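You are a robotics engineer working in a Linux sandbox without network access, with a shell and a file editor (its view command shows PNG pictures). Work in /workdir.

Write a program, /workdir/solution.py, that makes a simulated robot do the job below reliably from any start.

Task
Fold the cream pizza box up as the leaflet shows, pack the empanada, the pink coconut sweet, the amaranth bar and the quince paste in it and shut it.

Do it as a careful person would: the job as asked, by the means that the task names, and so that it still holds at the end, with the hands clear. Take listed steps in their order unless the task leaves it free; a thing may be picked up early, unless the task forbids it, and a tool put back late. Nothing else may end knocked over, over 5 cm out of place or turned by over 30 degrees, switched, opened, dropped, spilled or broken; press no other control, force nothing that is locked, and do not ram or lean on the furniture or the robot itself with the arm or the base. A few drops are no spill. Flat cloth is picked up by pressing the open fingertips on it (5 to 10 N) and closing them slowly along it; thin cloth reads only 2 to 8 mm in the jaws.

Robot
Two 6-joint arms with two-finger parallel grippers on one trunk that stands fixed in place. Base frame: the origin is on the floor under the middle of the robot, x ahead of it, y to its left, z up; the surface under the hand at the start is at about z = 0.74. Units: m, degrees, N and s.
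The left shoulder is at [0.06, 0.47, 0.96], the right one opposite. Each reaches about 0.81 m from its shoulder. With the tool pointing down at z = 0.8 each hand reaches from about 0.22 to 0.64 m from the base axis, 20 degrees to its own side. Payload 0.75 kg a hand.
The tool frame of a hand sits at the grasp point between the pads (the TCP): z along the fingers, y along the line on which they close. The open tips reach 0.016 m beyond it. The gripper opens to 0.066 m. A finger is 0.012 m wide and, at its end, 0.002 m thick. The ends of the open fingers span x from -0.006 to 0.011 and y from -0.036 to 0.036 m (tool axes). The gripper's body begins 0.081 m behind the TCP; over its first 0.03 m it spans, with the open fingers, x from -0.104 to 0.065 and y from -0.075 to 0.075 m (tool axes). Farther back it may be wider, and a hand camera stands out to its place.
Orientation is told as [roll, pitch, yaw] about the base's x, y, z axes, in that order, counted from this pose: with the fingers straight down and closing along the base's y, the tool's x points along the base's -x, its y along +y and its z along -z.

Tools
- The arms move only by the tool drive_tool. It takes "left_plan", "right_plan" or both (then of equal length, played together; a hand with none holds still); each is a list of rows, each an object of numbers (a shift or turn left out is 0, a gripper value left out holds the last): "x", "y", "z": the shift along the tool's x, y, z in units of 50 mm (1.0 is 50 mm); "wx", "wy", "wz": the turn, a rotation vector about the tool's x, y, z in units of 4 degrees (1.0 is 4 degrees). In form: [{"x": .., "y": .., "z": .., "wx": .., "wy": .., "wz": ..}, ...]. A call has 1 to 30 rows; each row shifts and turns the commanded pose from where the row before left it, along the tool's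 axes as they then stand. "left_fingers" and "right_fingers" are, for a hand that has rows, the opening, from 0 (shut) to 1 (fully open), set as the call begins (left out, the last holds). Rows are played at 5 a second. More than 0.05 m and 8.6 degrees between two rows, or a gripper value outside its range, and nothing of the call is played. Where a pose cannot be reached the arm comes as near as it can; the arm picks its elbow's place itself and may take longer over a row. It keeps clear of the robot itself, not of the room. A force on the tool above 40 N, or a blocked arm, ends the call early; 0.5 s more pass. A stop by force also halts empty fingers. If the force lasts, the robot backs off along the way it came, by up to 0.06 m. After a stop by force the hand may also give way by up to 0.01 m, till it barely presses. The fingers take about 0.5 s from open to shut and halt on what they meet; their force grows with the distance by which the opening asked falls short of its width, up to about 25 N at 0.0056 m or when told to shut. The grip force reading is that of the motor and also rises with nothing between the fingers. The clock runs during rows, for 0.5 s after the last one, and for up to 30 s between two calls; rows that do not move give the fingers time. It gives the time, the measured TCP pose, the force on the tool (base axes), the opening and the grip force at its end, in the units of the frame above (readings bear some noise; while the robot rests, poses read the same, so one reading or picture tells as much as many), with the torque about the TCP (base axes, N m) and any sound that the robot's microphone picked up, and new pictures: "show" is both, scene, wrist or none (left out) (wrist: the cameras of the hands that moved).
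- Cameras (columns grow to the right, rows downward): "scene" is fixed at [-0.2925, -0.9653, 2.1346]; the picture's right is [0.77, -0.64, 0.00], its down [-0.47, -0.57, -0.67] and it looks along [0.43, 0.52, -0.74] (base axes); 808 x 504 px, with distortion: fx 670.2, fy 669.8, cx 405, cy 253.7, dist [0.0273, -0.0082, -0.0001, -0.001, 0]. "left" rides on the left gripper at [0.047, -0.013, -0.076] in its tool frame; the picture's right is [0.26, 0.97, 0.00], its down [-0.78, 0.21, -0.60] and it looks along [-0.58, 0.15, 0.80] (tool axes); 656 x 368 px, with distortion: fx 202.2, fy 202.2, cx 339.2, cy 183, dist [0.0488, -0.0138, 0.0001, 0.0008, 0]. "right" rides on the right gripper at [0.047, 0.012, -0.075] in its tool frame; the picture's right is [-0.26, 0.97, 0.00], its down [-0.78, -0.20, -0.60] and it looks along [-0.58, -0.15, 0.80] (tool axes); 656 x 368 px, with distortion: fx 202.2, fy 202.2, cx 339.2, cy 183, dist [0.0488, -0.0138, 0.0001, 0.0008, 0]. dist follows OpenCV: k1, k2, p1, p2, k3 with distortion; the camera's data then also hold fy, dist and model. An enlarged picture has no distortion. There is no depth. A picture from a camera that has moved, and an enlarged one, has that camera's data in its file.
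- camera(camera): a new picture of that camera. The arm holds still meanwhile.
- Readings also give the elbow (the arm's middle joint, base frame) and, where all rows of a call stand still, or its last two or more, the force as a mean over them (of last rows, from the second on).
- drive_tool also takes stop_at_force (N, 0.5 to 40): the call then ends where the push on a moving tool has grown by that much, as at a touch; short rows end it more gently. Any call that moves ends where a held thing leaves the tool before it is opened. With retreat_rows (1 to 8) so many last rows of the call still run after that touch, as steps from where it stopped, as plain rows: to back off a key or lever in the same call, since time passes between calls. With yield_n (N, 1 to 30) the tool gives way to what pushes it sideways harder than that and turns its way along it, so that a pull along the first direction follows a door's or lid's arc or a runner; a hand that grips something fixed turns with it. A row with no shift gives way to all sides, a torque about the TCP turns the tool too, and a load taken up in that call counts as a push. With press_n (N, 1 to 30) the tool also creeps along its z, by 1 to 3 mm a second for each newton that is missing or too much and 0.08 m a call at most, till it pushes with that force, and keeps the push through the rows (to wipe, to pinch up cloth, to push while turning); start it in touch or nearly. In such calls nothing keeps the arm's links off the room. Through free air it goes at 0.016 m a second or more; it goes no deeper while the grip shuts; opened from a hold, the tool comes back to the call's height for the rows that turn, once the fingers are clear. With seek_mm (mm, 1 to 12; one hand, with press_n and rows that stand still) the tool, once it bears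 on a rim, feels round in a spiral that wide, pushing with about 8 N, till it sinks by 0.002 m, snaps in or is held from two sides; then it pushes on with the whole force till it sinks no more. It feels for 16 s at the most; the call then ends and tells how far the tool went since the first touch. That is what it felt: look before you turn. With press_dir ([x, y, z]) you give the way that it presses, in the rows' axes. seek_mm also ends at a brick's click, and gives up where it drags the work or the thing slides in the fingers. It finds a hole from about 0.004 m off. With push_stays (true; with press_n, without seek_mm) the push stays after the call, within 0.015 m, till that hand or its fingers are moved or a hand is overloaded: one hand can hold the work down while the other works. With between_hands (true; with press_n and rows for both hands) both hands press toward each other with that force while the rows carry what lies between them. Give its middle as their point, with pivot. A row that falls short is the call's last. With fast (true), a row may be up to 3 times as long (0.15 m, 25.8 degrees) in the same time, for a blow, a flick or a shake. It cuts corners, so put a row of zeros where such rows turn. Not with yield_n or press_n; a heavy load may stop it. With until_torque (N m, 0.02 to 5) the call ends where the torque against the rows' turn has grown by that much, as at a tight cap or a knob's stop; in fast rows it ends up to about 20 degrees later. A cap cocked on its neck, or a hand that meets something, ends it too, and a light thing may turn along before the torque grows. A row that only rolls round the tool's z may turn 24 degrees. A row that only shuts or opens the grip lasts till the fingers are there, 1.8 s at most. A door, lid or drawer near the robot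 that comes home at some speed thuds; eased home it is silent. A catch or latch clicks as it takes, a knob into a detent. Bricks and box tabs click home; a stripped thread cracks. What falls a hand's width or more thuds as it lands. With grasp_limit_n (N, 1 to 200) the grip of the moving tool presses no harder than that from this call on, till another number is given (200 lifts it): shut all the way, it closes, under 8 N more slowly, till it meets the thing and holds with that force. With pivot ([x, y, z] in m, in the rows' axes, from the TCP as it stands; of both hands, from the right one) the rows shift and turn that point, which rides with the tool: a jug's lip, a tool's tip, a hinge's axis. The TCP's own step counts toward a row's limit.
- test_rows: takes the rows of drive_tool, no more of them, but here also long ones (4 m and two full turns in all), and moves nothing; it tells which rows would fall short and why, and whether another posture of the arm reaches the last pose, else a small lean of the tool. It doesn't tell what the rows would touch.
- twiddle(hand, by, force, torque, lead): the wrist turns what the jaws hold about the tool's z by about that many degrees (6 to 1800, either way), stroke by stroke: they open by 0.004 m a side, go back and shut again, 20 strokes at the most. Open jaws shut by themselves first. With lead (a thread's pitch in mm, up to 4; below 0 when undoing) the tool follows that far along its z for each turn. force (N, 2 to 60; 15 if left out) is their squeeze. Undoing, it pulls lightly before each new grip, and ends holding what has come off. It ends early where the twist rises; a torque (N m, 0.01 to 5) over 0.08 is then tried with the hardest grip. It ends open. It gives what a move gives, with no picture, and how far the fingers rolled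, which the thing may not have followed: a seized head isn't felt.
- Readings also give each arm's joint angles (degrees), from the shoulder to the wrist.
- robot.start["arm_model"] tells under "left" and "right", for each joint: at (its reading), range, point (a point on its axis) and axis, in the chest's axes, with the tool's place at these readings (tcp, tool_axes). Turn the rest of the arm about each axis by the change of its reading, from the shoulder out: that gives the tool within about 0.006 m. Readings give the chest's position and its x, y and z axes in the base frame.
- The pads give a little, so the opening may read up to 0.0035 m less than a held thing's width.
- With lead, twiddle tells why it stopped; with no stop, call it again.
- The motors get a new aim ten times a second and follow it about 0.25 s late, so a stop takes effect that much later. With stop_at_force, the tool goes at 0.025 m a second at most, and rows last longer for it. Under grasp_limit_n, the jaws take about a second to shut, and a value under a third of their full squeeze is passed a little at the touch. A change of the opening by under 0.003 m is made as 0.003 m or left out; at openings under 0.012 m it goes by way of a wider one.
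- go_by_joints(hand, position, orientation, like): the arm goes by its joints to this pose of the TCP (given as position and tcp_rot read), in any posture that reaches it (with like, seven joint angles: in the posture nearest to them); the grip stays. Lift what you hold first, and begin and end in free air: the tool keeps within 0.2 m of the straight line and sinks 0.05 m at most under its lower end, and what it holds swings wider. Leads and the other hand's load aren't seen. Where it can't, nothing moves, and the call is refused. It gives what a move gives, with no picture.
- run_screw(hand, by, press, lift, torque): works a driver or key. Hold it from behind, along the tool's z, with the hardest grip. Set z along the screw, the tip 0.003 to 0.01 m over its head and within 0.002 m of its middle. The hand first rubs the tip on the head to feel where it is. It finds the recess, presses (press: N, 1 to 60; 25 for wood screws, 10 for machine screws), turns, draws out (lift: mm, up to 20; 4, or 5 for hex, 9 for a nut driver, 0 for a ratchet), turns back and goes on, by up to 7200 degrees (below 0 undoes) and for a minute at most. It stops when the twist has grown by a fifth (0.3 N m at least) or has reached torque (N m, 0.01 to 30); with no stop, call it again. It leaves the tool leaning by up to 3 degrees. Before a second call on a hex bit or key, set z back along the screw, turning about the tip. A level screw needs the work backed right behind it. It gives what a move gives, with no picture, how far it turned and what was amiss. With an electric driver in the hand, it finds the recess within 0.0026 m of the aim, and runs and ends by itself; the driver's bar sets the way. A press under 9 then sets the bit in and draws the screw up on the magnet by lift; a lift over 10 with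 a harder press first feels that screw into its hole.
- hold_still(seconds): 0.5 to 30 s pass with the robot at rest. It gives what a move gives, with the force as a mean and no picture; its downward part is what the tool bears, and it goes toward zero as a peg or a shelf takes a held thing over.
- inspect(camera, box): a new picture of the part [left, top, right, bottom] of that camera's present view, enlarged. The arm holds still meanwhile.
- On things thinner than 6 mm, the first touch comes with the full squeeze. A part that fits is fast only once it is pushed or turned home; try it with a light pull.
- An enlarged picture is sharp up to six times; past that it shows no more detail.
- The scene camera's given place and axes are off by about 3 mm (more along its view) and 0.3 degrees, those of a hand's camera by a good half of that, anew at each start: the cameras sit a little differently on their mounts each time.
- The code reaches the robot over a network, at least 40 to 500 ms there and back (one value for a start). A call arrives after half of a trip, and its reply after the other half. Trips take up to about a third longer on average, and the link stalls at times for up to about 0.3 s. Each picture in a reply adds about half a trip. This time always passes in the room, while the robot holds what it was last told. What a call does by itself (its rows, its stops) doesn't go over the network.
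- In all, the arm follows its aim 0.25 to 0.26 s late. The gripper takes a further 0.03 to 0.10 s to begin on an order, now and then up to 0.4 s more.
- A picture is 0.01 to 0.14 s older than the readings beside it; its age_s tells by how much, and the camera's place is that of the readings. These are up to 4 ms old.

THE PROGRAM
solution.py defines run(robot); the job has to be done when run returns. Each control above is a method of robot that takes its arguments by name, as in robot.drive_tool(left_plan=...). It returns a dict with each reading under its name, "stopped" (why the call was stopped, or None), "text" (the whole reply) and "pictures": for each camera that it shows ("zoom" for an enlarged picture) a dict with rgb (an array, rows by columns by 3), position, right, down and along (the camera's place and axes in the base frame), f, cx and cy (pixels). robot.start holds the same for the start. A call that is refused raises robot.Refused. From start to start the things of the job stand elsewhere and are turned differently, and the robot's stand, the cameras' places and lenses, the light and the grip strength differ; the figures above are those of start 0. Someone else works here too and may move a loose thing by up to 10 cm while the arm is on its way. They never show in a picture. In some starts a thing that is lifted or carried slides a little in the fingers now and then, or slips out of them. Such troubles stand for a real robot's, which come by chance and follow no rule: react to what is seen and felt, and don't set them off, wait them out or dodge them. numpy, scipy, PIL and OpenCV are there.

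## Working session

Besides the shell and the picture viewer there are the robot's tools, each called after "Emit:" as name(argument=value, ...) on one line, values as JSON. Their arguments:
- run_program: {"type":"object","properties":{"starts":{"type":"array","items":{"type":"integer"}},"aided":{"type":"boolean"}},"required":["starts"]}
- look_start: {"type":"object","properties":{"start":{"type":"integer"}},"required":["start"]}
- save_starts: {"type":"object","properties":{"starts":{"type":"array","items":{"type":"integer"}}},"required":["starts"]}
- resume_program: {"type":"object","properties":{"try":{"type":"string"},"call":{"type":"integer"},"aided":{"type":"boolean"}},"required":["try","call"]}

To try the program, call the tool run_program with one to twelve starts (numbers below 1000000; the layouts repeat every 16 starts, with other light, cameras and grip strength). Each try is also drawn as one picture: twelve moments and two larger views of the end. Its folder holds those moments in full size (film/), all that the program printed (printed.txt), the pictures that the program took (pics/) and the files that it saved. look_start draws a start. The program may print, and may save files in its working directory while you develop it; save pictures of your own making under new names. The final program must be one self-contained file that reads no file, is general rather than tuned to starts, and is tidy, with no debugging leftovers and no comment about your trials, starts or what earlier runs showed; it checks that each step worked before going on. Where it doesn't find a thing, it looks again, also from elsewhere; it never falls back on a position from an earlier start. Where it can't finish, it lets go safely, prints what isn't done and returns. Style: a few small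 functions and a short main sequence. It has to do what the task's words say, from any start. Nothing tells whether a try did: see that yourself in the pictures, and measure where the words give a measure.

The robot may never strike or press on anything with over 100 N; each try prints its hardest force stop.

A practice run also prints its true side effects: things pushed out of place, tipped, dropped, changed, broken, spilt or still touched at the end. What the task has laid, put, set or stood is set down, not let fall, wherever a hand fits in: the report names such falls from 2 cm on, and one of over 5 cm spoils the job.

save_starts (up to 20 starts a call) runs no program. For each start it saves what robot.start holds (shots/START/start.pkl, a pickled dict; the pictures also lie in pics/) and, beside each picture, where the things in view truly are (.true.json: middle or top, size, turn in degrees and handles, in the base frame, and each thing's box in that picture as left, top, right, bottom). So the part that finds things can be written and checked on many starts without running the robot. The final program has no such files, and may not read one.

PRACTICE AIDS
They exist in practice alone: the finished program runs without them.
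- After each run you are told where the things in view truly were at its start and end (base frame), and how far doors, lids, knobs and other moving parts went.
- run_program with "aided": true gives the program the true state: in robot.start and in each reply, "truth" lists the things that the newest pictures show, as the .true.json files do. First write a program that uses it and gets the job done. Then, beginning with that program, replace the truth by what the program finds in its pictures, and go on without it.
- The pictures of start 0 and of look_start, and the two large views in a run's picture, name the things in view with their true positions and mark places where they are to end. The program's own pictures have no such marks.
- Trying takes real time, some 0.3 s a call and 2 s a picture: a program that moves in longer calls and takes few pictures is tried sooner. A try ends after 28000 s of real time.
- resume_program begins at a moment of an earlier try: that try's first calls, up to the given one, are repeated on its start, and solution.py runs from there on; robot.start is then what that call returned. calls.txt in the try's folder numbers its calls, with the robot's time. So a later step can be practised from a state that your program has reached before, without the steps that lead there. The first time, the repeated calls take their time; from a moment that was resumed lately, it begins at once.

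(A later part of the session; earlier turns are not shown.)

```bash
cd /workdir && wc -l src/*.py && cat src/1_base.py src/2_arm.py
```

```text
  101 src/1_base.py
  187 src/2_arm.py
   59 src/3_view.py
  257 src/4_box.py
  153 src/5_look.py
  429 src/6_fold.py
  204 src/7_food.py
  175 src/8_main.py
  159 src/dev.py
   10 src/x_crimp.py
   22 src/x_drag.py
   27 src/x_hold.py
   11 src/x_seat.py
   21 src/x_slip.py
    1 src/x_stop.py
 1816 total
"""Fold the pizza box as its leaflet shows, pack the four sweets in it and shut it.

Lengths are in mm and angles in degrees. A place on the box is (u, v, z): u across it, v from the
front wall toward the lid, z up from the table. The hand cameras first calibrate the arms on the flat
blank and then follow the box and its creases with a model of its panels.
"""
import re
from collections import namedtuple
from contextlib import suppress
from copy import deepcopy

import cv2
import numpy as np
from scipy.optimize import least_squares
from scipy.spatial.transform import Rotation

X, Y, Z = np.eye(3)
DOWN = np.diag([-1.0, 1.0, -1.0])
TIP = np.array([3.0, 0.0, 16.0])
TABLE = 740.0


class Mishap(Exception):
    """A step did not work out."""


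def require(condition, otherwise):
    if not condition:
        raise Mishap(otherwise)


# ---------------------------------------------------------------- poses

def pose(p=(0, 0, 0), R=np.eye(3)):
    T = np.eye(4)
    T[:3, :3], T[:3, 3] = R, p
    return T


def turn(axis, angle=1.0):
    return cv2.Rodrigues(np.radians(np.asarray(axis, float) * angle))[0]


def about(point, axis, angle):
    R = turn(axis, angle)
    return pose(point - R @ point, R)


def rotation(R):
    return np.degrees(Rotation.from_matrix(R).as_rotvec())


def twist(x):
    return pose(x[:3], turn(x[3:6]))


def untwist(T):
    return np.r_[T[:3, 3], rotation(T[:3, :3])]


def inv(T):
    return pose(-T[:3, :3].T @ T[:3, 3], T[:3, :3].T)


def apply(T, points):
    return np.asarray(points) @ T[:3, :3].T + T[:3, 3]


def blend(A, B, share):
    return A @ twist(share * untwist(inv(A) @ B))


def gap(A, B):
    """Distance and angle between two poses."""
    return np.linalg.norm(untwist(inv(A) @ B).reshape(2, 3), axis=1)


def up(T, height):
    return pose([0, 0, height]) @ T


def on_table(x, y, yaw=0.0):
    return pose([x, y, TABLE], turn(Z, yaw))


def heading(T):
    return np.degrees(np.arctan2(T[1, 0], T[0, 0]))


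def cs(angle):
    return np.array([np.cos(np.radians(angle)), np.sin(np.radians(angle))])


def bearing(d):
    return np.degrees(np.arctan2(d[1], d[0]))


def unit(v):
    return v / np.maximum(np.linalg.norm(v, axis=-1, keepdims=True), 1e-9)


# ---------------------------------------------------------------- arms

class Arm:
    """One arm, with its calibration. Poses are where the tool truly is, not where it is read."""

    FRICTION = np.array([0.14, 0.47, 0.47, 0.14, 0.24, 0.15])
    FRICTION_PER_NM = np.array([0, 0.085, 0, 0, 0, 0])
    SAG = np.array([0, -0.1, -0.1, 0, 0, 0])
    SAG_PER_NM = np.array([0, -0.17, -0.05, -0.3, -0.1, 0])
    GIVE_PER_NM = np.array([0.6, 0.23, 0.25, 1.5, 1.0, 1.5])

    def __init__(self, robot, hand):
        self.robot, self.hand, self.other = robot, hand, None
        self.side = 1 if hand == 'left' else -1
        model, chest = robot.start['arm_model'][hand], np.array(robot.start['chest position'])
        self.used = [i for i, (low, high) in enumerate(model['range']) if high > low]
        self.q0, self.axes = np.array(model['at'])[self.used], unit(np.array(model['axis'])[self.used])
        self.low, self.high = np.array(model['range'])[self.used].T
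        self.pivots = 1000 * (np.array(model['point'])[self.used] + chest)
        self.tool = pose(1000 * (model['tcp'] + chest), Rotation.from_matrix(np.array(model['tool_axes']).T).as_matrix())
        self.offsets, self.base, self.mount, self.calibrated = np.zeros(6), np.eye(4), np.eye(4), False
        self.gains = np.ones(3)
        self.read(robot.start)
        self.aim, self.sent, self.way, self.heard = self.q, None, np.zeros(6), ''

    def chain(self, q):
        """The tool's pose, and each joint's place and axis."""
        T, pivots, axes = np.eye(4), [], []
        for pivot, axis, angle in zip(self.pivots, self.axes, q - self.q0):
            pivots.append(apply(T, pivot))
            axes.append(T[:3, :3] @ axis)
            T = T @ about(pivot, axis, angle)
        return T @ self.tool, np.array(pivots), np.array(axes)

    def fk(self, q):
        return self.chain(q)[0]

    def jacobian(self, q):
        T, pivots, axes = self.chain(q)
        return T, np.vstack([np.cross(axes, T[:3, 3] - pivots).T / 1000, axes.T])

    def ik(self, goal, q):
        for _ in range(40):
            T, J = self.jacobian(q)
            error = np.r_[(goal[:3, 3] - T[:3, 3]) / 1000, np.radians(rotation(goal[:3, :3] @ T[:3, :3].T))]
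            if np.abs(error).max() < 1e-6:
                break
            step = np.degrees(np.linalg.solve(J.T @ J + 1e-6 * np.eye(6), J.T @ error))
            q = np.clip(q + step * min(1, 17 / np.abs(step).max()), self.low, self.high)
        return q

    def true(self, q):
        return self.base @ self.fk(q + self.offsets)

    def joints(self, T, near=None):
        """Joint readings for a pose, by default in the usual elbow-up posture."""
        if near is None:
            toward = bearing(T[:2, 3] - self.pivots[1, :2])
            spin = (self.side * (heading(-T) - toward) + 180) % 360 - 180
            near = np.array([-self.side * toward, 30, 70, 0, 80, spin])
        q = self.ik(inv(self.base) @ T, near + self.offsets) - self.offsets
        require(gap(self.true(q), T)[0] < 1, f'the {self.hand} hand cannot reach there')
        return q

    @property
    def T(self):
        return self.true(self.q)

    @property
    def goal(self):
        return self.true(self.aim)

    def tip(self, finger):
        """Where the tip of the finger on the tool's +y (1) or -y (-1) side is."""
        return apply(self.T, TIP + [0, finger * self.width / 2, 0])

    def read(self, reply):
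        get = lambda name: np.array(reply[f'{self.hand}_{name}'])
        T = pose(1000 * get('position'), Rotation.from_euler('xyz', get('tcp_rot'), degrees=True).as_matrix() @ DOWN)
        self.q = self.ik(T, get('joint angles')[self.used])
        self.width = 1000 * float(get('grip_width'))

    def call(self, control, **arguments):
        """Use one of the robot's controls; tell why it was stopped, if it was. A stop resets both hands' commands."""
        try:
            reply = getattr(self.robot, control)(**arguments)
        except self.robot.Refused as refusal:
            self.sent = None
            raise Mishap(f'a move of the {self.hand} hand was refused') from refusal
        self.read(reply)
        self.other.read(reply)
        self.heard += ' '.join(re.findall('heard.*', reply['text']))
        stopped = reply['stopped'] or ''.join(re.findall('out of reach', reply['text']))
        if stopped:
            self.sent = self.other.sent = None
        return stopped

    def send(self, T):
        """Set the commanded pose outright."""
        like = np.zeros(7)
        like[self.used] = self.ik(T, self.q)
        angles = Rotation.from_matrix(T[:3, :3] @ DOWN).as_euler('xyz', degrees=True)
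        self.sent = None
        for _ in range(4):
            if not self.call('go_by_joints', hand=self.hand, position=(T[:3, 3] / 1000).tolist(),
                             orientation=angles.tolist(), like=like.tolist()):
                self.sent = T
                return
        raise Mishap(f'the {self.hand} hand is blocked')

    def torques(self, q):
        """What the arm's own weight asks of each joint, in N m."""
        T, pivots, axes = self.chain(q)
        centres = np.vstack([(pivots[1:5] + pivots[2:]) / 2, apply(T, [-15, 0, -110])])
        weights = np.outer([0.8, 0.4, 0.4, 0.2, 0.7], -9.81 * Z)
        return np.array([np.cross(centres - pivots[j], weights)[max(j - 1, 0):].sum(0) @ axes[j] for j in range(6)]) / 1000

    def lead(self, q, push):
        """The command that brings the soft joints to q, pushing with a force there."""
        self.way = np.clip(self.way + (q - self.aim) / 0.06, -1, 1)
        self.aim, torques = q, self.torques(q)
        ahead = self.way * (self.FRICTION + self.FRICTION_PER_NM * np.abs(torques))
        if push is not None:
            J = self.jacobian(q)[1]
            upward = np.linalg.lstsq(J.T, ahead / self.GIVE_PER_NM, rcond=None)[0][2]
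            ahead = ahead + self.GIVE_PER_NM * (J[:3].T @ (push - 0.6 * upward * Z))
        return self.fk(q + ahead + self.SAG + self.SAG_PER_NM * torques)

    def move(self, path, step=25, rate=6, grip=None, limit=None, push=None, rest=0):
        """Pass through the poses in rows of at most step mm and rate degrees, then rest for some rows."""
        if self.sent is None:
            self.aim, self.way = self.q, np.zeros(6)
            self.send(self.lead(self.q, None))
        last, aim, joints = self.goal, self.aim, []
        for goal in path if isinstance(path, list) else [path]:
            count = max(1, int(np.ceil((gap(last, goal) / [step, rate]).max() - 1e-6)))
            for i in range(count):
                aim = self.joints(blend(last, goal, (i + 1) / count), aim)
                joints.append(aim)
            last = goal
        commands = [self.sent]
        for q in joints:
            start, T = commands[-1], self.lead(q, push)
            count = int(np.ceil(max(1, *gap(start, T) / [48, 8.3])))
            commands += [blend(start, T, (i + 1) / count) for i in range(count)]
        options = {} if grip is None else {f'{self.hand}_fingers': float(np.clip(grip / 66, 0, 1))}
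        if limit is not None:
            options['grasp_limit_n'] = limit
        self.play(commands[1:] + commands[-1:] * rest, options)

    def play(self, commands, options):
        while commands:
            batch = commands[:30]
            steps = [untwist(inv(A) @ B) / [50, 50, 50, 4, 4, 4] for A, B in zip([self.sent] + batch, batch)]
            rows = [dict(zip(('x', 'y', 'z', 'wx', 'wy', 'wz'), step.tolist())) for step in steps]
            others = self.other.sent
            stopped = self.call('drive_tool', **{f'{self.hand}_plan': rows}, **options)
            require(not stopped or 'left the tool' in stopped, f'the {self.hand} hand was stopped')
            self.sent = batch[-1]
            if stopped:
                row = re.search(r'row (\d+)', stopped)
                batch = batch[:max(int(row[1]), 1)] if row else batch
                if others is not None:
                    self.other.send(others)
                self.send(batch[-1])
            commands = commands[len(batch):]

    def travel(self, T, height=120, **options):
        """Rise till the tool is that high over the table, cross over and come down to T."""
        if gap(self.T, self.goal)[0] > 12:
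            self.sent, self.aim = None, self.q
        start, end = (up(P, max(TABLE + height - P[2, 3], 0)) for P in (self.goal, T))
        first = self.joints(start, self.aim)
        last = self.joints(end)
        if start[2, 3] > self.goal[2, 3] + 1 and options:
            self.move(start)
        count = int(np.ceil(max(np.abs(last - first).max() / 10, 1)))
        self.move([self.true(q) for q in np.linspace(first, last, count + 1)] + [T], step=30, rate=7, **options)

    def wait(self, seconds):
        require(not self.call('hold_still', seconds=seconds), 'a hand is pressing too hard')

    def view(self):
        picture = self.robot.camera(camera=self.hand)['pictures'][self.hand]
        return View(picture, self.gains, self.T @ inv(self.fk(self.q)), self.mount)
```

```bash
cd /workdir && cat src/6_fold.py
```

```text
# ---------------------------------------------------------------- ways of bending card

PAD_SLOPE = 4.7
# The blank's centre of weight, and spots to drag it by: u, v, and the radius at which its friction then seems to act.
BALANCE = np.array([0, 75])
SPOTS = [(0, 190, 280), (0, 225, 280), (0, 318, 230)] + [
    (s * u, v, radius) for s in (-1, 1) for u, v, radius in ((106, -112, 180), (106, 108, 180), (98, 232, 220))]
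# Rolling the front wall over: the hand's lean and opening, the outer tip's x and z, and the downward push.
ROLL = [(33, 45, 5, 36, 3), (18, 42, 7, 36, 6), (8, 37, 8, 33, 10), (2, 33, 8, 28, 12), (0, 28, 7, 23, 13),
        (0, 23, 5, 22, 10), (0, 20, 3.5, 22, 7), (0, 15, 3, 22, 5)]
LOCKED = {'front wall': 90, 'wall top': 88, 'inner wall': 92, 'left side': 89, 'right side': 89,
          'left front ear': 90, 'right front ear': 90}
SPRUNG = {'front wall': 48, 'wall top': 15, 'inner wall': 87, 'left side': 84, 'right side': 84,
          'left front ear': 78, 'right front ear': 78}


def crease(box, name, v=None):
    """Frame on the table under a panel's crease, with x pointing outward over the flat panel."""
    _, point, out, _ = PANELS[name]
    return box.T @ pose([point[0], point[1] if v is None else v, 0], turn(Z, out))


def length(name):
    _, point, out, outline = PANELS[name]
    return 48.4 if name == 'inner wall' else ((np.array(outline) - point) @ cs(out)).max()


def face(r, angle):
    """The point (x, z) on the outer face of a raised panel, r from its crease."""
    return r * cs(angle) + 1.5 * cs(angle - 90) + [0, 1.5]


def finger(H, x, z, lean, side, half, pitch=0, y=0):
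    """Tool pose with one fingertip at (x, y, z) of the crease frame H: the outer one if half, which is half
    the opening, is positive. The wrist leans outward; side is 1 for the tool's y to point outward."""
    R = turn(Y, lean) @ turn(X, pitch) @ turn(Z, -90 * side) @ DOWN
    return H @ pose(np.array([x, y, z]) - R @ (TIP + [0, side * half, 0]), R)


def sprung_back(angle):
    return 0.62 * (angle - 11)


def hold(arm, box, v, force, opening=60, lean=25, z=3):
    """Press both fingertips on the box's middle line."""
    at = lambda above: post(box.T, 0, v, z + above, 90 * arm.side, lean)
    approach(arm, box, lambda: at(10), 120, grip=opening, limit=200)
    arm.move([at(4), at(0)], step=3)
    arm.move(at(0), push=-force * Z)


def dragged(T, spot, target):
    """Where the box comes to lie when a spot on it is dragged to a target."""
    lever = spot[:2] - BALANCE
    for point in np.linspace(apply(T, np.r_[spot[:2], 0]), target, 5)[1:]:
        step = apply(inv(T), point) - np.r_[spot[:2], 0]
        angle = np.degrees((lever[0] * step[1] - lever[1] * step[0]) / (lever @ lever + spot[2] ** 2))
        T = T @ pose(step) @ about(np.r_[spot[:2], 0], Z, angle)
    return T


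def plan_drag(arm, box, place):
    """The spot and the target of the drag that does most to bring the box to a place, within the free part of the table."""
    def excess(T):
        x, y, _ = apply(T, rim).T
        return np.array([x[y < 350].max() - 585, -140 - y.min(), y.max() - 520, 350 - apply(T, np.r_[BALANCE, 0])[0]])

    def cost(drag):
        spot, start, target = drag
        ends, T = np.array([start, target]), dragged(box.T, spot, target)
        awkward = [np.linalg.norm((ends - arm.pivots[1])[:, :2], axis=1).max() - 590, np.abs(ends[:, 0] - 435).max() - 125,
                   *(excess(T) - allowed)]
        shift, angle = gap(T, place)
        return shift + 0.5 * angle ** 2 + 3 * angle + 0.03 * np.linalg.norm(target - start) + 20 * max(0, *awkward)

    frames = box.frames()
    rim = np.array([apply(inv(box.T) @ frame, point) for frame, point in zip(frames[EDGES[0]], EDGES[1])])
    allowed, drags = np.max([excess(box.T), excess(place), np.zeros(4)], axis=0), []
    for spot in np.array(SPOTS + [(0, v * arm.side, 330) for v in (-35, 0, 25)]):
        start, end = (apply(T, np.r_[spot[:2], 0]) for T in (box.T, place))
        if frames[panel_at(spot)][2, 2] > 0.998:
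            steps = [np.r_[far * cs(way), 0] for far in (15, 35, 70, 120) for way in range(0, 360, 30)]
            drags += [(spot, start, start + step) for step in steps + [end - start, (place - box.T)[:3, 3]]]
    spot, _, target = min(drags, key=cost)
    return spot, target


def bring(arm, box, place, play=(8, 4)):
    """Slide the box to a place under the shut fingertips, if it is not there."""
    at = lambda point, z: post(on_table(*point[:2]), 0, 0, z, 90 * arm.side, 25)
    for _ in range(14):
        if (gap(box.T, place) < play).all():
            return
        park(arm.other)
        spot, target = plan_drag(arm, box, place)
        approach(arm, box, lambda: at(apply(box.T, np.r_[spot[:2], 0]), 13), 120, grip=0, limit=200)
        start, aim = apply(box.T, np.r_[spot[:2], 0]), target
        arm.move([at(start, 7), at(start, 3)], step=3)
        arm.move(at(start, 3), push=-18 * Z)
        offset = start - arm.T[:3, 3]
        for _ in range(2):
            arm.move(at(aim, 3), step=10, push=-18 * Z, rest=1)
            reached = np.r_[(arm.T[:3, 3] + offset)[:2], TABLE]
            aim = aim + np.clip(target - reached, -10, 10)
        box.T = dragged(box.T, spot, reached)
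        arm.move(up(arm.T, 30))
        arm.move(up(arm.goal, 70), grip=66)
        inspect(arm, box)
    require((gap(box.T, place) < np.multiply(play, 2)).all(), 'the box does not slide to its working place')


def crimp(arm, box, name, again, side, v=None, most=40, pitch=0):
    """Give a low panel a bend with one hand: the inner finger holds the card down, the outer one brings it up.
    Where a flat panel has slipped from it before, the outer finger dips by another amount."""
    start, size = np.clip(box[name], 0, 50), length(name)
    dip, limit = ((0.3, 1.3, -0.5)[again % 3], 12) if start < 4 else (0, 10)
    edge, roll = face(size, start), np.interp(start, [0, 6, 35, 55], [-2.4, -2, 0, 17])
    anchor = np.array([max(edge[0] - (61 - (edge[1] - 3) * cs(roll)[1]) / cs(roll)[0], -45), 3.0])
    on_pad = max((edge - anchor) @ cs(roll + 90), 0)

    def jaws(angle):
        """The roll and the opening that keep the panel's edge at the same place on the pad."""
        d = face(size, angle) - anchor
        roll = bearing(d) - np.degrees(np.arcsin(on_pad / np.linalg.norm(d)))
        return roll, d @ cs(roll) - on_pad * np.tan(np.radians(PAD_SLOPE))

    def at(roll, opening, above=0):
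        z = 3 + above + 2 * max(cs(roll)[1], 0) + 6 * abs(cs(pitch)[1])
        return finger(crease(box, name, v), anchor[0], z, dip - roll, side, -opening / 2, pitch)

    end, double = start, name == 'inner wall'
    while end < (80 if double or start > 4 else 36) and jaws(end + 2)[0] < most:
        end += 2
    push, squeeze = -(22 if start < 15 else 19) * Z, np.interp(on_pad, [4, 15], [14, 6])
    against_friction = double * crease(box, name)[:3, 0] / 6
    approach(arm, box, lambda: at(roll, 66, edge[1] + 10), 100, grip=66, limit=limit)
    arm.move([at(roll, 66, 10), at(roll, 66, 4), at(roll, 66)], step=6)
    arm.move(at(roll, 66), push=push)
    for angle in np.linspace(start, end, int(np.ceil((end - start) / 18)) + 1):
        roll, opening = jaws(angle)
        arm.move(at(roll, opening - 2), rate=4, push=push + roll * against_friction, grip=opening - squeeze,
                 rest=5 * (angle == start))
    if end > 40:
        arm.wait(2)
    rest = max(sprung_back(end), start)
    for angle in np.linspace(end, rest + 6, int(np.ceil((end - rest) / 26)) + 1)[1:]:
        roll, opening = jaws(angle)
        arm.move(at(roll, opening - 1), rate=4, push=-8 * Z, grip=opening - 1)
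    arm.move(at(roll, opening, 4), grip=opening + 3, rest=1)
    opening = min(opening + 10, 66)
    free = at(roll, opening, 5) @ pose([0, 0, -on_pad - 12])
    arm.move([at(roll, opening, 5), free, up(free, 30)], step=12, grip=opening)
    box.expect(name, max(rest - 10 * double, start), 7)
    arm.move(pose((80 if double else -80) * crease(box, name)[:3, 0]) @ up(arm.goal, max(TABLE + 100 - arm.goal[2, 3], 0)))
    inspect(arm, box, 100)


def sweep(arm, box, name, side, end, seconds, v=None, lean=15, pitch=0):
    """Bring a raised panel over with the pad of the outer finger, while the other hand holds the box."""
    def tip(angle):
        return face(length(name), angle) - np.interp(angle, [12, 25, 50], [9, 12, 8]) * cs(max(angle, 90 - lean - PAD_SLOPE))

    at = lambda p: finger(crease(box, name, v), *p, lean, side, 22.5, pitch)
    first = lambda: np.maximum(tip(box[name]), [-99, 2.5])
    reached = lambda: bearing(np.maximum(apply(inv(crease(box, name, v)), arm.tip(side))[::2] - [0, 1.5], [-99, 0])) + 2
    approach(arm, box, lambda: at(first() + [9, 25]), grip=45)
    arm.move([at(first() + [8, 1]), at(first())], step=6)
    angles = np.arange(min(box[name] + 5, end - 15, 125), min(end - 14, 126), 5)
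    arm.move([at(tip(angle)) for angle in angles], step=10)
    aim = angles[-1]
    for child, (parent, *_) in PANELS.items():
        if parent == name:
            box.expect(child, -8, 5, 5)
    for _ in range(6):
        box.expect(name, reached(), 6)
        look(arm, box)
        if reached() > end - 2:
            break
        aim = min(aim + 0.7 * (end - reached()), end + 25)
        arm.move(at(tip(aim)), step=3)
    arm.wait(seconds)
    back = 0.55 * end - 5
    arm.move([at(tip(angle)) for angle in np.linspace(aim, back, 8)[1:]] + [at(tip(back) + [6, 25])], step=10)
    box.expect(name, sprung_back(end) + 3, 8)
    inspect(arm, box)


def turn_ear(arm, box, wall, end, r):
    """Sweep an ear inward with the tip of the outer finger, low down so that its side wall stays upright.
    The left hand does the back ears and the right hand the front ones."""
    su, sv = (-1 if wall == 'left' else 1), arm.side
    side, ear = f'{wall} side', f'{wall} {"back" if sv > 0 else "front"} ear'

    def at(angle, out=0, z=7):
        c, s = cs(angle)
        return post(box.T, su * (62.5 - r * s + 2 * c + out), sv * (89.2 + r * c + 2 * s), z, sv * 90, 20)

    splay = lambda: (r + 12) * max(-cs(box[ear])[1], 0)
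    out = lambda: 47 * cs(box[side])[0] + splay() + 9
    approach(arm, box, lambda: at(0, out(), 60), grip=40)
    arm.move([at(0, out(), 25), at(0, 8 + splay())], step=12)
    arm.move([at(angle) for angle in np.linspace(0, end, 19)], step=10)
    arm.wait(4)
    arm.move([at(angle) for angle in np.linspace(end, 60, 6)[1:]] + [at(55, 0, 65)], step=12)
    box.expect(ear, 70, 12)
    box.expect(side, doubt=4)
    arm.move(post(box.T, -su * 5, sv * 90, 90, sv * 90, 20))
    inspect(arm, box)


def nudge(arm, box, wall):
    """Push a side wall in until its ears stand on the floor of the box."""
    at = lambda out, z: post(box.T, (-1 if wall == 'left' else 1) * (63 + out), -52, z, -90, 20)
    approach(arm, box, lambda: at(22, 65), 90, grip=40)
    arm.move([at(22, 38), at(-7, 38)], step=8, rest=2)
    arm.move([at(16, 38), at(16, 70)], step=12)
    box.expect(f'{wall} side', doubt=4)


def pinch_ear(arm, box, wall, end):
    """Straddle a side wall and squeeze its back ear against it."""
    su, ear = (-1 if wall == 'left' else 1), f'{wall} back ear'

    def at(angle, opening=46, back=0, z=8):
        c, s = cs(angle)
        return post(box.T, su * (81.5 - 36 * s + 1.5 * c + opening / 2), 89.2 + 36 * c + 1.5 * s + back, z, 90, 20)

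    approach(arm, box, lambda: at(box[ear], 46, 22, 62), 100, grip=46, limit=8)
    arm.move([at(box[ear], 46, 14, 30), at(box[ear], 46, 9)], step=12)
    arm.move([at(angle) for angle in np.linspace(box[ear], 115, 7)], step=10)
    for angle in (128, 142, end):
        opening = 1.5 + cs(angle) @ [-1.5, 36]
        arm.move(at(angle, opening), step=4, grip=opening - 2, rest=1)
    arm.wait(4)
    arm.move([at(angle) for angle in np.linspace(end - 15, 75, 6)] + [at(75, 46, 10, 65)], step=12, grip=46)
    box.expect(ear, sprung_back(end), 9)
    inspect(arm, box, 100)


def curl_front(arm, box):
    """Give the front wall a first bend, then curl the inner wall back over it."""
    def tip(angle):
        wall = np.interp(angle, [30, 70, 105, 130], [16, 26, 26, 14])
        top = wall + np.interp(angle, [25, 60], [2, 11])
        edge = 49.1 * cs(wall) + 6.8 * cs(top) + face(48.4, top + angle)
        return edge - 15 * cs(max(top + angle, 78 - PAD_SLOPE))

    at = lambda p, lean=12: finger(crease(box, 'front wall'), *p, lean, -1, 20)
    approach(arm, box, lambda: at((114, 30), 33), grip=40, limit=200)
    start = box['inner wall']
    arm.move([at((110, 2.5), 33), at((66, 2.5), 33)], step=8)
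    arm.move([at(face(66, angle), 33) for angle in range(8, 41, 8)], step=8, rest=5)
    arm.move([at(face(68, 14), 33), at(tip(start) + [4, -3])], step=8)
    arm.move([at(tip(angle)) for angle in np.arange(start + 5, 151, 5)], step=8)
    arm.wait(15)
    arm.move([at(tip(angle)) for angle in np.linspace(150, 90, 6)[1:]] + [at((75, 55)), at((85, 75))], step=10)
    box.expect('front wall', 11, 5)
    box.expect('wall top', 0, 2)
    box.expect('inner wall', 85, 12)
    inspect(arm, box, 120)


def roll_front(arm, box):
    """Raise the front wall, then pinch the inner wall down behind the ears. The hand keeps its hold."""
    def tip(angle):
        return face(56, angle) - np.interp(angle, [12, 25, 50, 80], [7, 12, 12, 13]) * cs(max(angle, 55))

    H = lambda: crease(box, 'front wall')
    at = lambda p, lean, y=52, opening=66: finger(H(), *p, lean, -1, opening / 2, 0, y)
    first = lambda: np.maximum(tip(box['front wall']), [0, 2])
    approach(arm, box, lambda: at(first() + [36, 40], 30, 0), 120, grip=66, limit=12)
    inward = -H()[:3, 0]
    arm.move([at(first() + [16, 0], 30, 0), at(first(), 30, 0)], step=6)
    arm.move([at(tip(angle), 30, 0) for angle in np.linspace(box['front wall'], 84, 18)[1:]], step=8, push=0.7 * inward)
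    arm.wait(10)
    arm.move([at(tip(65), 30, 0), at(face(43, 42), 40, 0), at(face(43, 42), 40), at(face(34, 42), 42)], step=8)
    arm.move([at(face(34, angle), 42) for angle in (55, 68, 78, 85)], step=6, push=inward)
    for rows, out in ((ROLL, 0), (ROLL[2:], 3), (ROLL[2:], 5)):
        lag = np.zeros(2)
        for lean, opening, x, z, force in rows:
            spot = np.array([x + out * (opening > 25), z])
            arm.move(at(spot + lag, lean, opening=opening), step=4, rate=3, grip=opening - 1, limit=200, push=-force * Z, rest=1)
            lag = np.clip(lag + 0.5 * (spot - apply(inv(H()), arm.tip(-1))[::2]), [-6, -9], 6)
        arm.move(at((1.5 + lag[0] / 2, 18), 0, opening=8), grip=0, push=-6 * Z, rest=6)
        if arm.width < 12:
            break
    require(arm.width < 12, 'the inner wall does not come down')
    arm.move(at((1.5 + lag[0] / 2, 14), -4, opening=8), grip=0, limit=12, push=-10 * Z, rest=3)
    for name, angle in LOCKED.items():
        box.expect(name, angle, 2)
    box.expect('wall top', 58, 5)
    box.expect('inner wall', 121, 5)


def press_front(left, right, box):
    """Press on the wall top until the tabs click into their slots, while the right hand pinches the wall."""
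    at = lambda z, u=-66, v=-82: post(box.T, u, v, z, 155, 34, 55)
    left.move(up(left.goal, 70))
    approach(left, box, lambda: at(75, -70, 20), 90, grip=0, limit=200)
    left.move(at(62), step=15)
    left.move(at(53), step=4)
    with suppress(Mishap):
        for force, helping, limit in ((12, 14, 10), (22, 0, 0), (28, 0, 0), (33, 20, 16), (35, 25, 20), (38, 0, 0), (43, 0, 0)):
            if not clicked(left):
                left.move(at(50), push=-force * Z, rest=2)
            if helping and not clicked(left):
                right.move(right.goal, grip=0, limit=limit, push=-helping * Z, rest=2)
    if clicked(left):
        left.move(at(50), push=-25 * Z)
        level_front(right, box)
    left.move(at(51), push=-8 * Z)
    left.move([at(58), at(64, -70, -40), at(80, -70, 20)], step=12)
    require(clicked(left), 'the tabs of the inner wall are not in their slots')


def level_front(arm, box):
    """Let go of the front wall and press its top down level."""
    top = pose(1.5 * box.T[:3, 1]) @ up(arm.T, TABLE + 53 - apply(arm.T, TIP)[2])
    arm.move(arm.T, rest=1)
    arm.move(arm.goal, grip=30, limit=200, rest=2)
    arm.move(up(top, 12))
    arm.move(up(top, 12), grip=0, rest=2)
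    arm.move(top, step=4)
    for force in (14, 21, 24, 12):
        arm.move(up(top, -1), push=-force * Z, rest=2)
    arm.move([up(top, 12), pose(-15 * box.T[:3, 1]) @ up(top, 25)], step=12)


def clicked(arm):
    return 'click' in arm.heard + arm.other.heard


def on_lid(wall, lid, r, out=1.5):
    """The point (v, z) that is r along the lid from its crease and out from its outer face."""
    return [86.7, 1.5] + 48.9 * cs(wall) + r * cs(wall + lid) + out * cs(wall + lid - 90)


def lift_lid(arm, box, end=62):
    """Pinch the lid's flap and lift it until the back wall keeps a bend."""
    def at(wall, r=15, out=1):
        angle = wall + box['flap'] + np.interp(wall, [0, end], [2, -4])
        return finger(box.T @ pose(R=turn(Z, 90)), *(on_lid(wall, 0, 163.4 + out, 0) + r * cs(angle)), 90 - angle, 1, 0)

    start = max(box['back wall'], 0)
    approach(arm, box, lambda: at(start, 55, 0), grip=36, limit=200)
    arm.move(at(start, 15, 0), step=12)
    arm.move(at(start, 15, 0), grip=0, rest=3)
    arm.move([at(wall) for wall in np.arange(start + 2, end + 1, 2)], step=15)
    arm.wait(5)
    arm.move([at(wall) for wall in np.linspace(end, 26, 8)[1:]], step=15)
    arm.move(at(26), grip=40, rest=1)
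    arm.move(at(26, 65))
    box.expect('back wall', 21, 4)
    box.expect('lid', 1, 2)
    box.expect('flap', doubt=3)
    inspect(arm, box)


def behind_lid(box, u, wall, lid=0, r=None):
    """Tool pose with the shut fingers on the outside of the lid."""
    lean = np.interp(wall, [50, 90], [43, 35])
    r = r or np.interp(wall + lid, [60, 90, 120], [141, 110, 80])
    v, z = on_lid(wall, lid, r, 1.5 + (163.4 - r) * np.tan(np.radians(max(104 - lean - wall, 0))))
    return post(box.T, u, v + 6 * cs(lean)[0], z - 12 * cs(lean)[1], 90, lean)


def raise_lid(arm, box, u):
    """Reach under the half-raised lid and stand it and the back wall up."""
    start = lambda: box['back wall'] + 0.7 * box['lid'] + 4
    away = lambda v, z: pose(box.T[:3, :3] @ [0, v, z]) @ behind_lid(box, u, start() - 3)
    approach(arm, box, lambda: away(60, 20), 210, grip=0, limit=200)
    arm.move([away(40, 0), away(0, 0)], step=12)
    arm.move([behind_lid(box, u, wall) for wall in np.arange(start(), 91, 2)], step=15)


def prop_lid(arm, box):
    """Bend the back wall so far that the lid stays half open."""
    raise_lid(arm, box, 0)
    arm.move([behind_lid(box, 0, 90, lid, 110) for lid in range(3, 22, 3)], step=15)
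    arm.wait(15)
    path = [behind_lid(box, 0, wall) for wall in range(90, 47, -6)]
    arm.move(path + [pose(40 * box.T[:3, 1]) @ path[-1]], step=15)
    box.expect('back wall', 43, 5)
    box.expect('lid', 6, 4)
    inspect(arm, box, 210)


def swing_lid(left, right, box):
    """Bring the lid over until its flap hangs above the front wall."""
    hold(right, box, -82, 15, lean=38, z=50)
    raise_lid(left, box, 20)
    left.move([behind_lid(box, 20, 90, lid) for lid in range(3, 64, 3)], step=15)
    right.move([right.T @ pose([0, 0, -20]), pose(-60 * box.T[:3, 1]) @ right.T @ pose([0, 0, -30])])
    left.move([behind_lid(box, 20, 90, lid) for lid in (66, 69)], step=15)
    box.expect('back wall', 90, 1.5)
    box.expect('lid', 66, 3)


def tuck_lid(left, right, box):
    """Straddle the lid's front corner, squeeze the flap in behind the front wall and press the lid home."""
    def corner(lid, fold, above=0, opening=None, shift=(0, 0)):
        """The pose and the opening with one tip on the lid and the other on the face of the flap."""
        top = on_lid(90, lid, 128.4, 1.5 + above)
        d = top - (on_lid(90, lid, 163.4, 0) + 27 * cs(90 + lid + fold) + 1.5 * cs(lid + fold))
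        opening = opening or np.linalg.norm(d)
        v, z = top + shift
        return finger(box.T @ pose(R=turn(Z, -90)), -v, z + 1, bearing(d), -1, -opening / 2), opening

    behind = lambda v, z: post(box.T, 0, v + 5.4, z, 90, 25)
    on_box = lambda T, point: apply(inv(box.T) @ T, point)[1:]
    approach(right, box, lambda: corner(68, box['flap'] + 28, 14, 66)[0], 180, grip=66, limit=200)
    flap, shift = box['flap'], np.zeros(2)
    right.move(corner(72, flap + 20, 0, 66)[0], step=5)
    left.move([up(left.goal, 20), behind(110, 75), behind(102, 22)], grip=60)
    left.move(behind(87.5, 22), step=4)
    right.move(corner(72, flap - 12, 0, 66)[0], step=5)
    for fold in [*np.linspace(flap, 108, 6), 108, 108]:
        T, opening = corner(72, fold, shift=shift)
        right.move(T, step=4, grip=opening, rest=1)
        slid = max(on_box(left.T, TIP + 6 * X)[0] - 88.2, 0)
        miss = on_box(corner(72, fold)[0], TIP) + [slid, 0] - on_box(right.T, TIP)
        shift = np.clip(shift + [0.7, 0.4] * miss, [-25, -5], [25, 5])
    right.move(corner(79, 103, shift=shift)[0], step=4, rest=1)
    right.move(corner(79, 72, 0, 52, shift * [0.5, 1])[0], step=4, grip=52)
    right.move(corner(80, 72, 0, 66, shift * [0, 1])[0], step=4, grip=66)
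    right.move(corner(91, 62, 0, 66)[0], step=4, push=-6 * Z, rest=2)
    left.move([behind(105, 22), behind(120, 120)])
```

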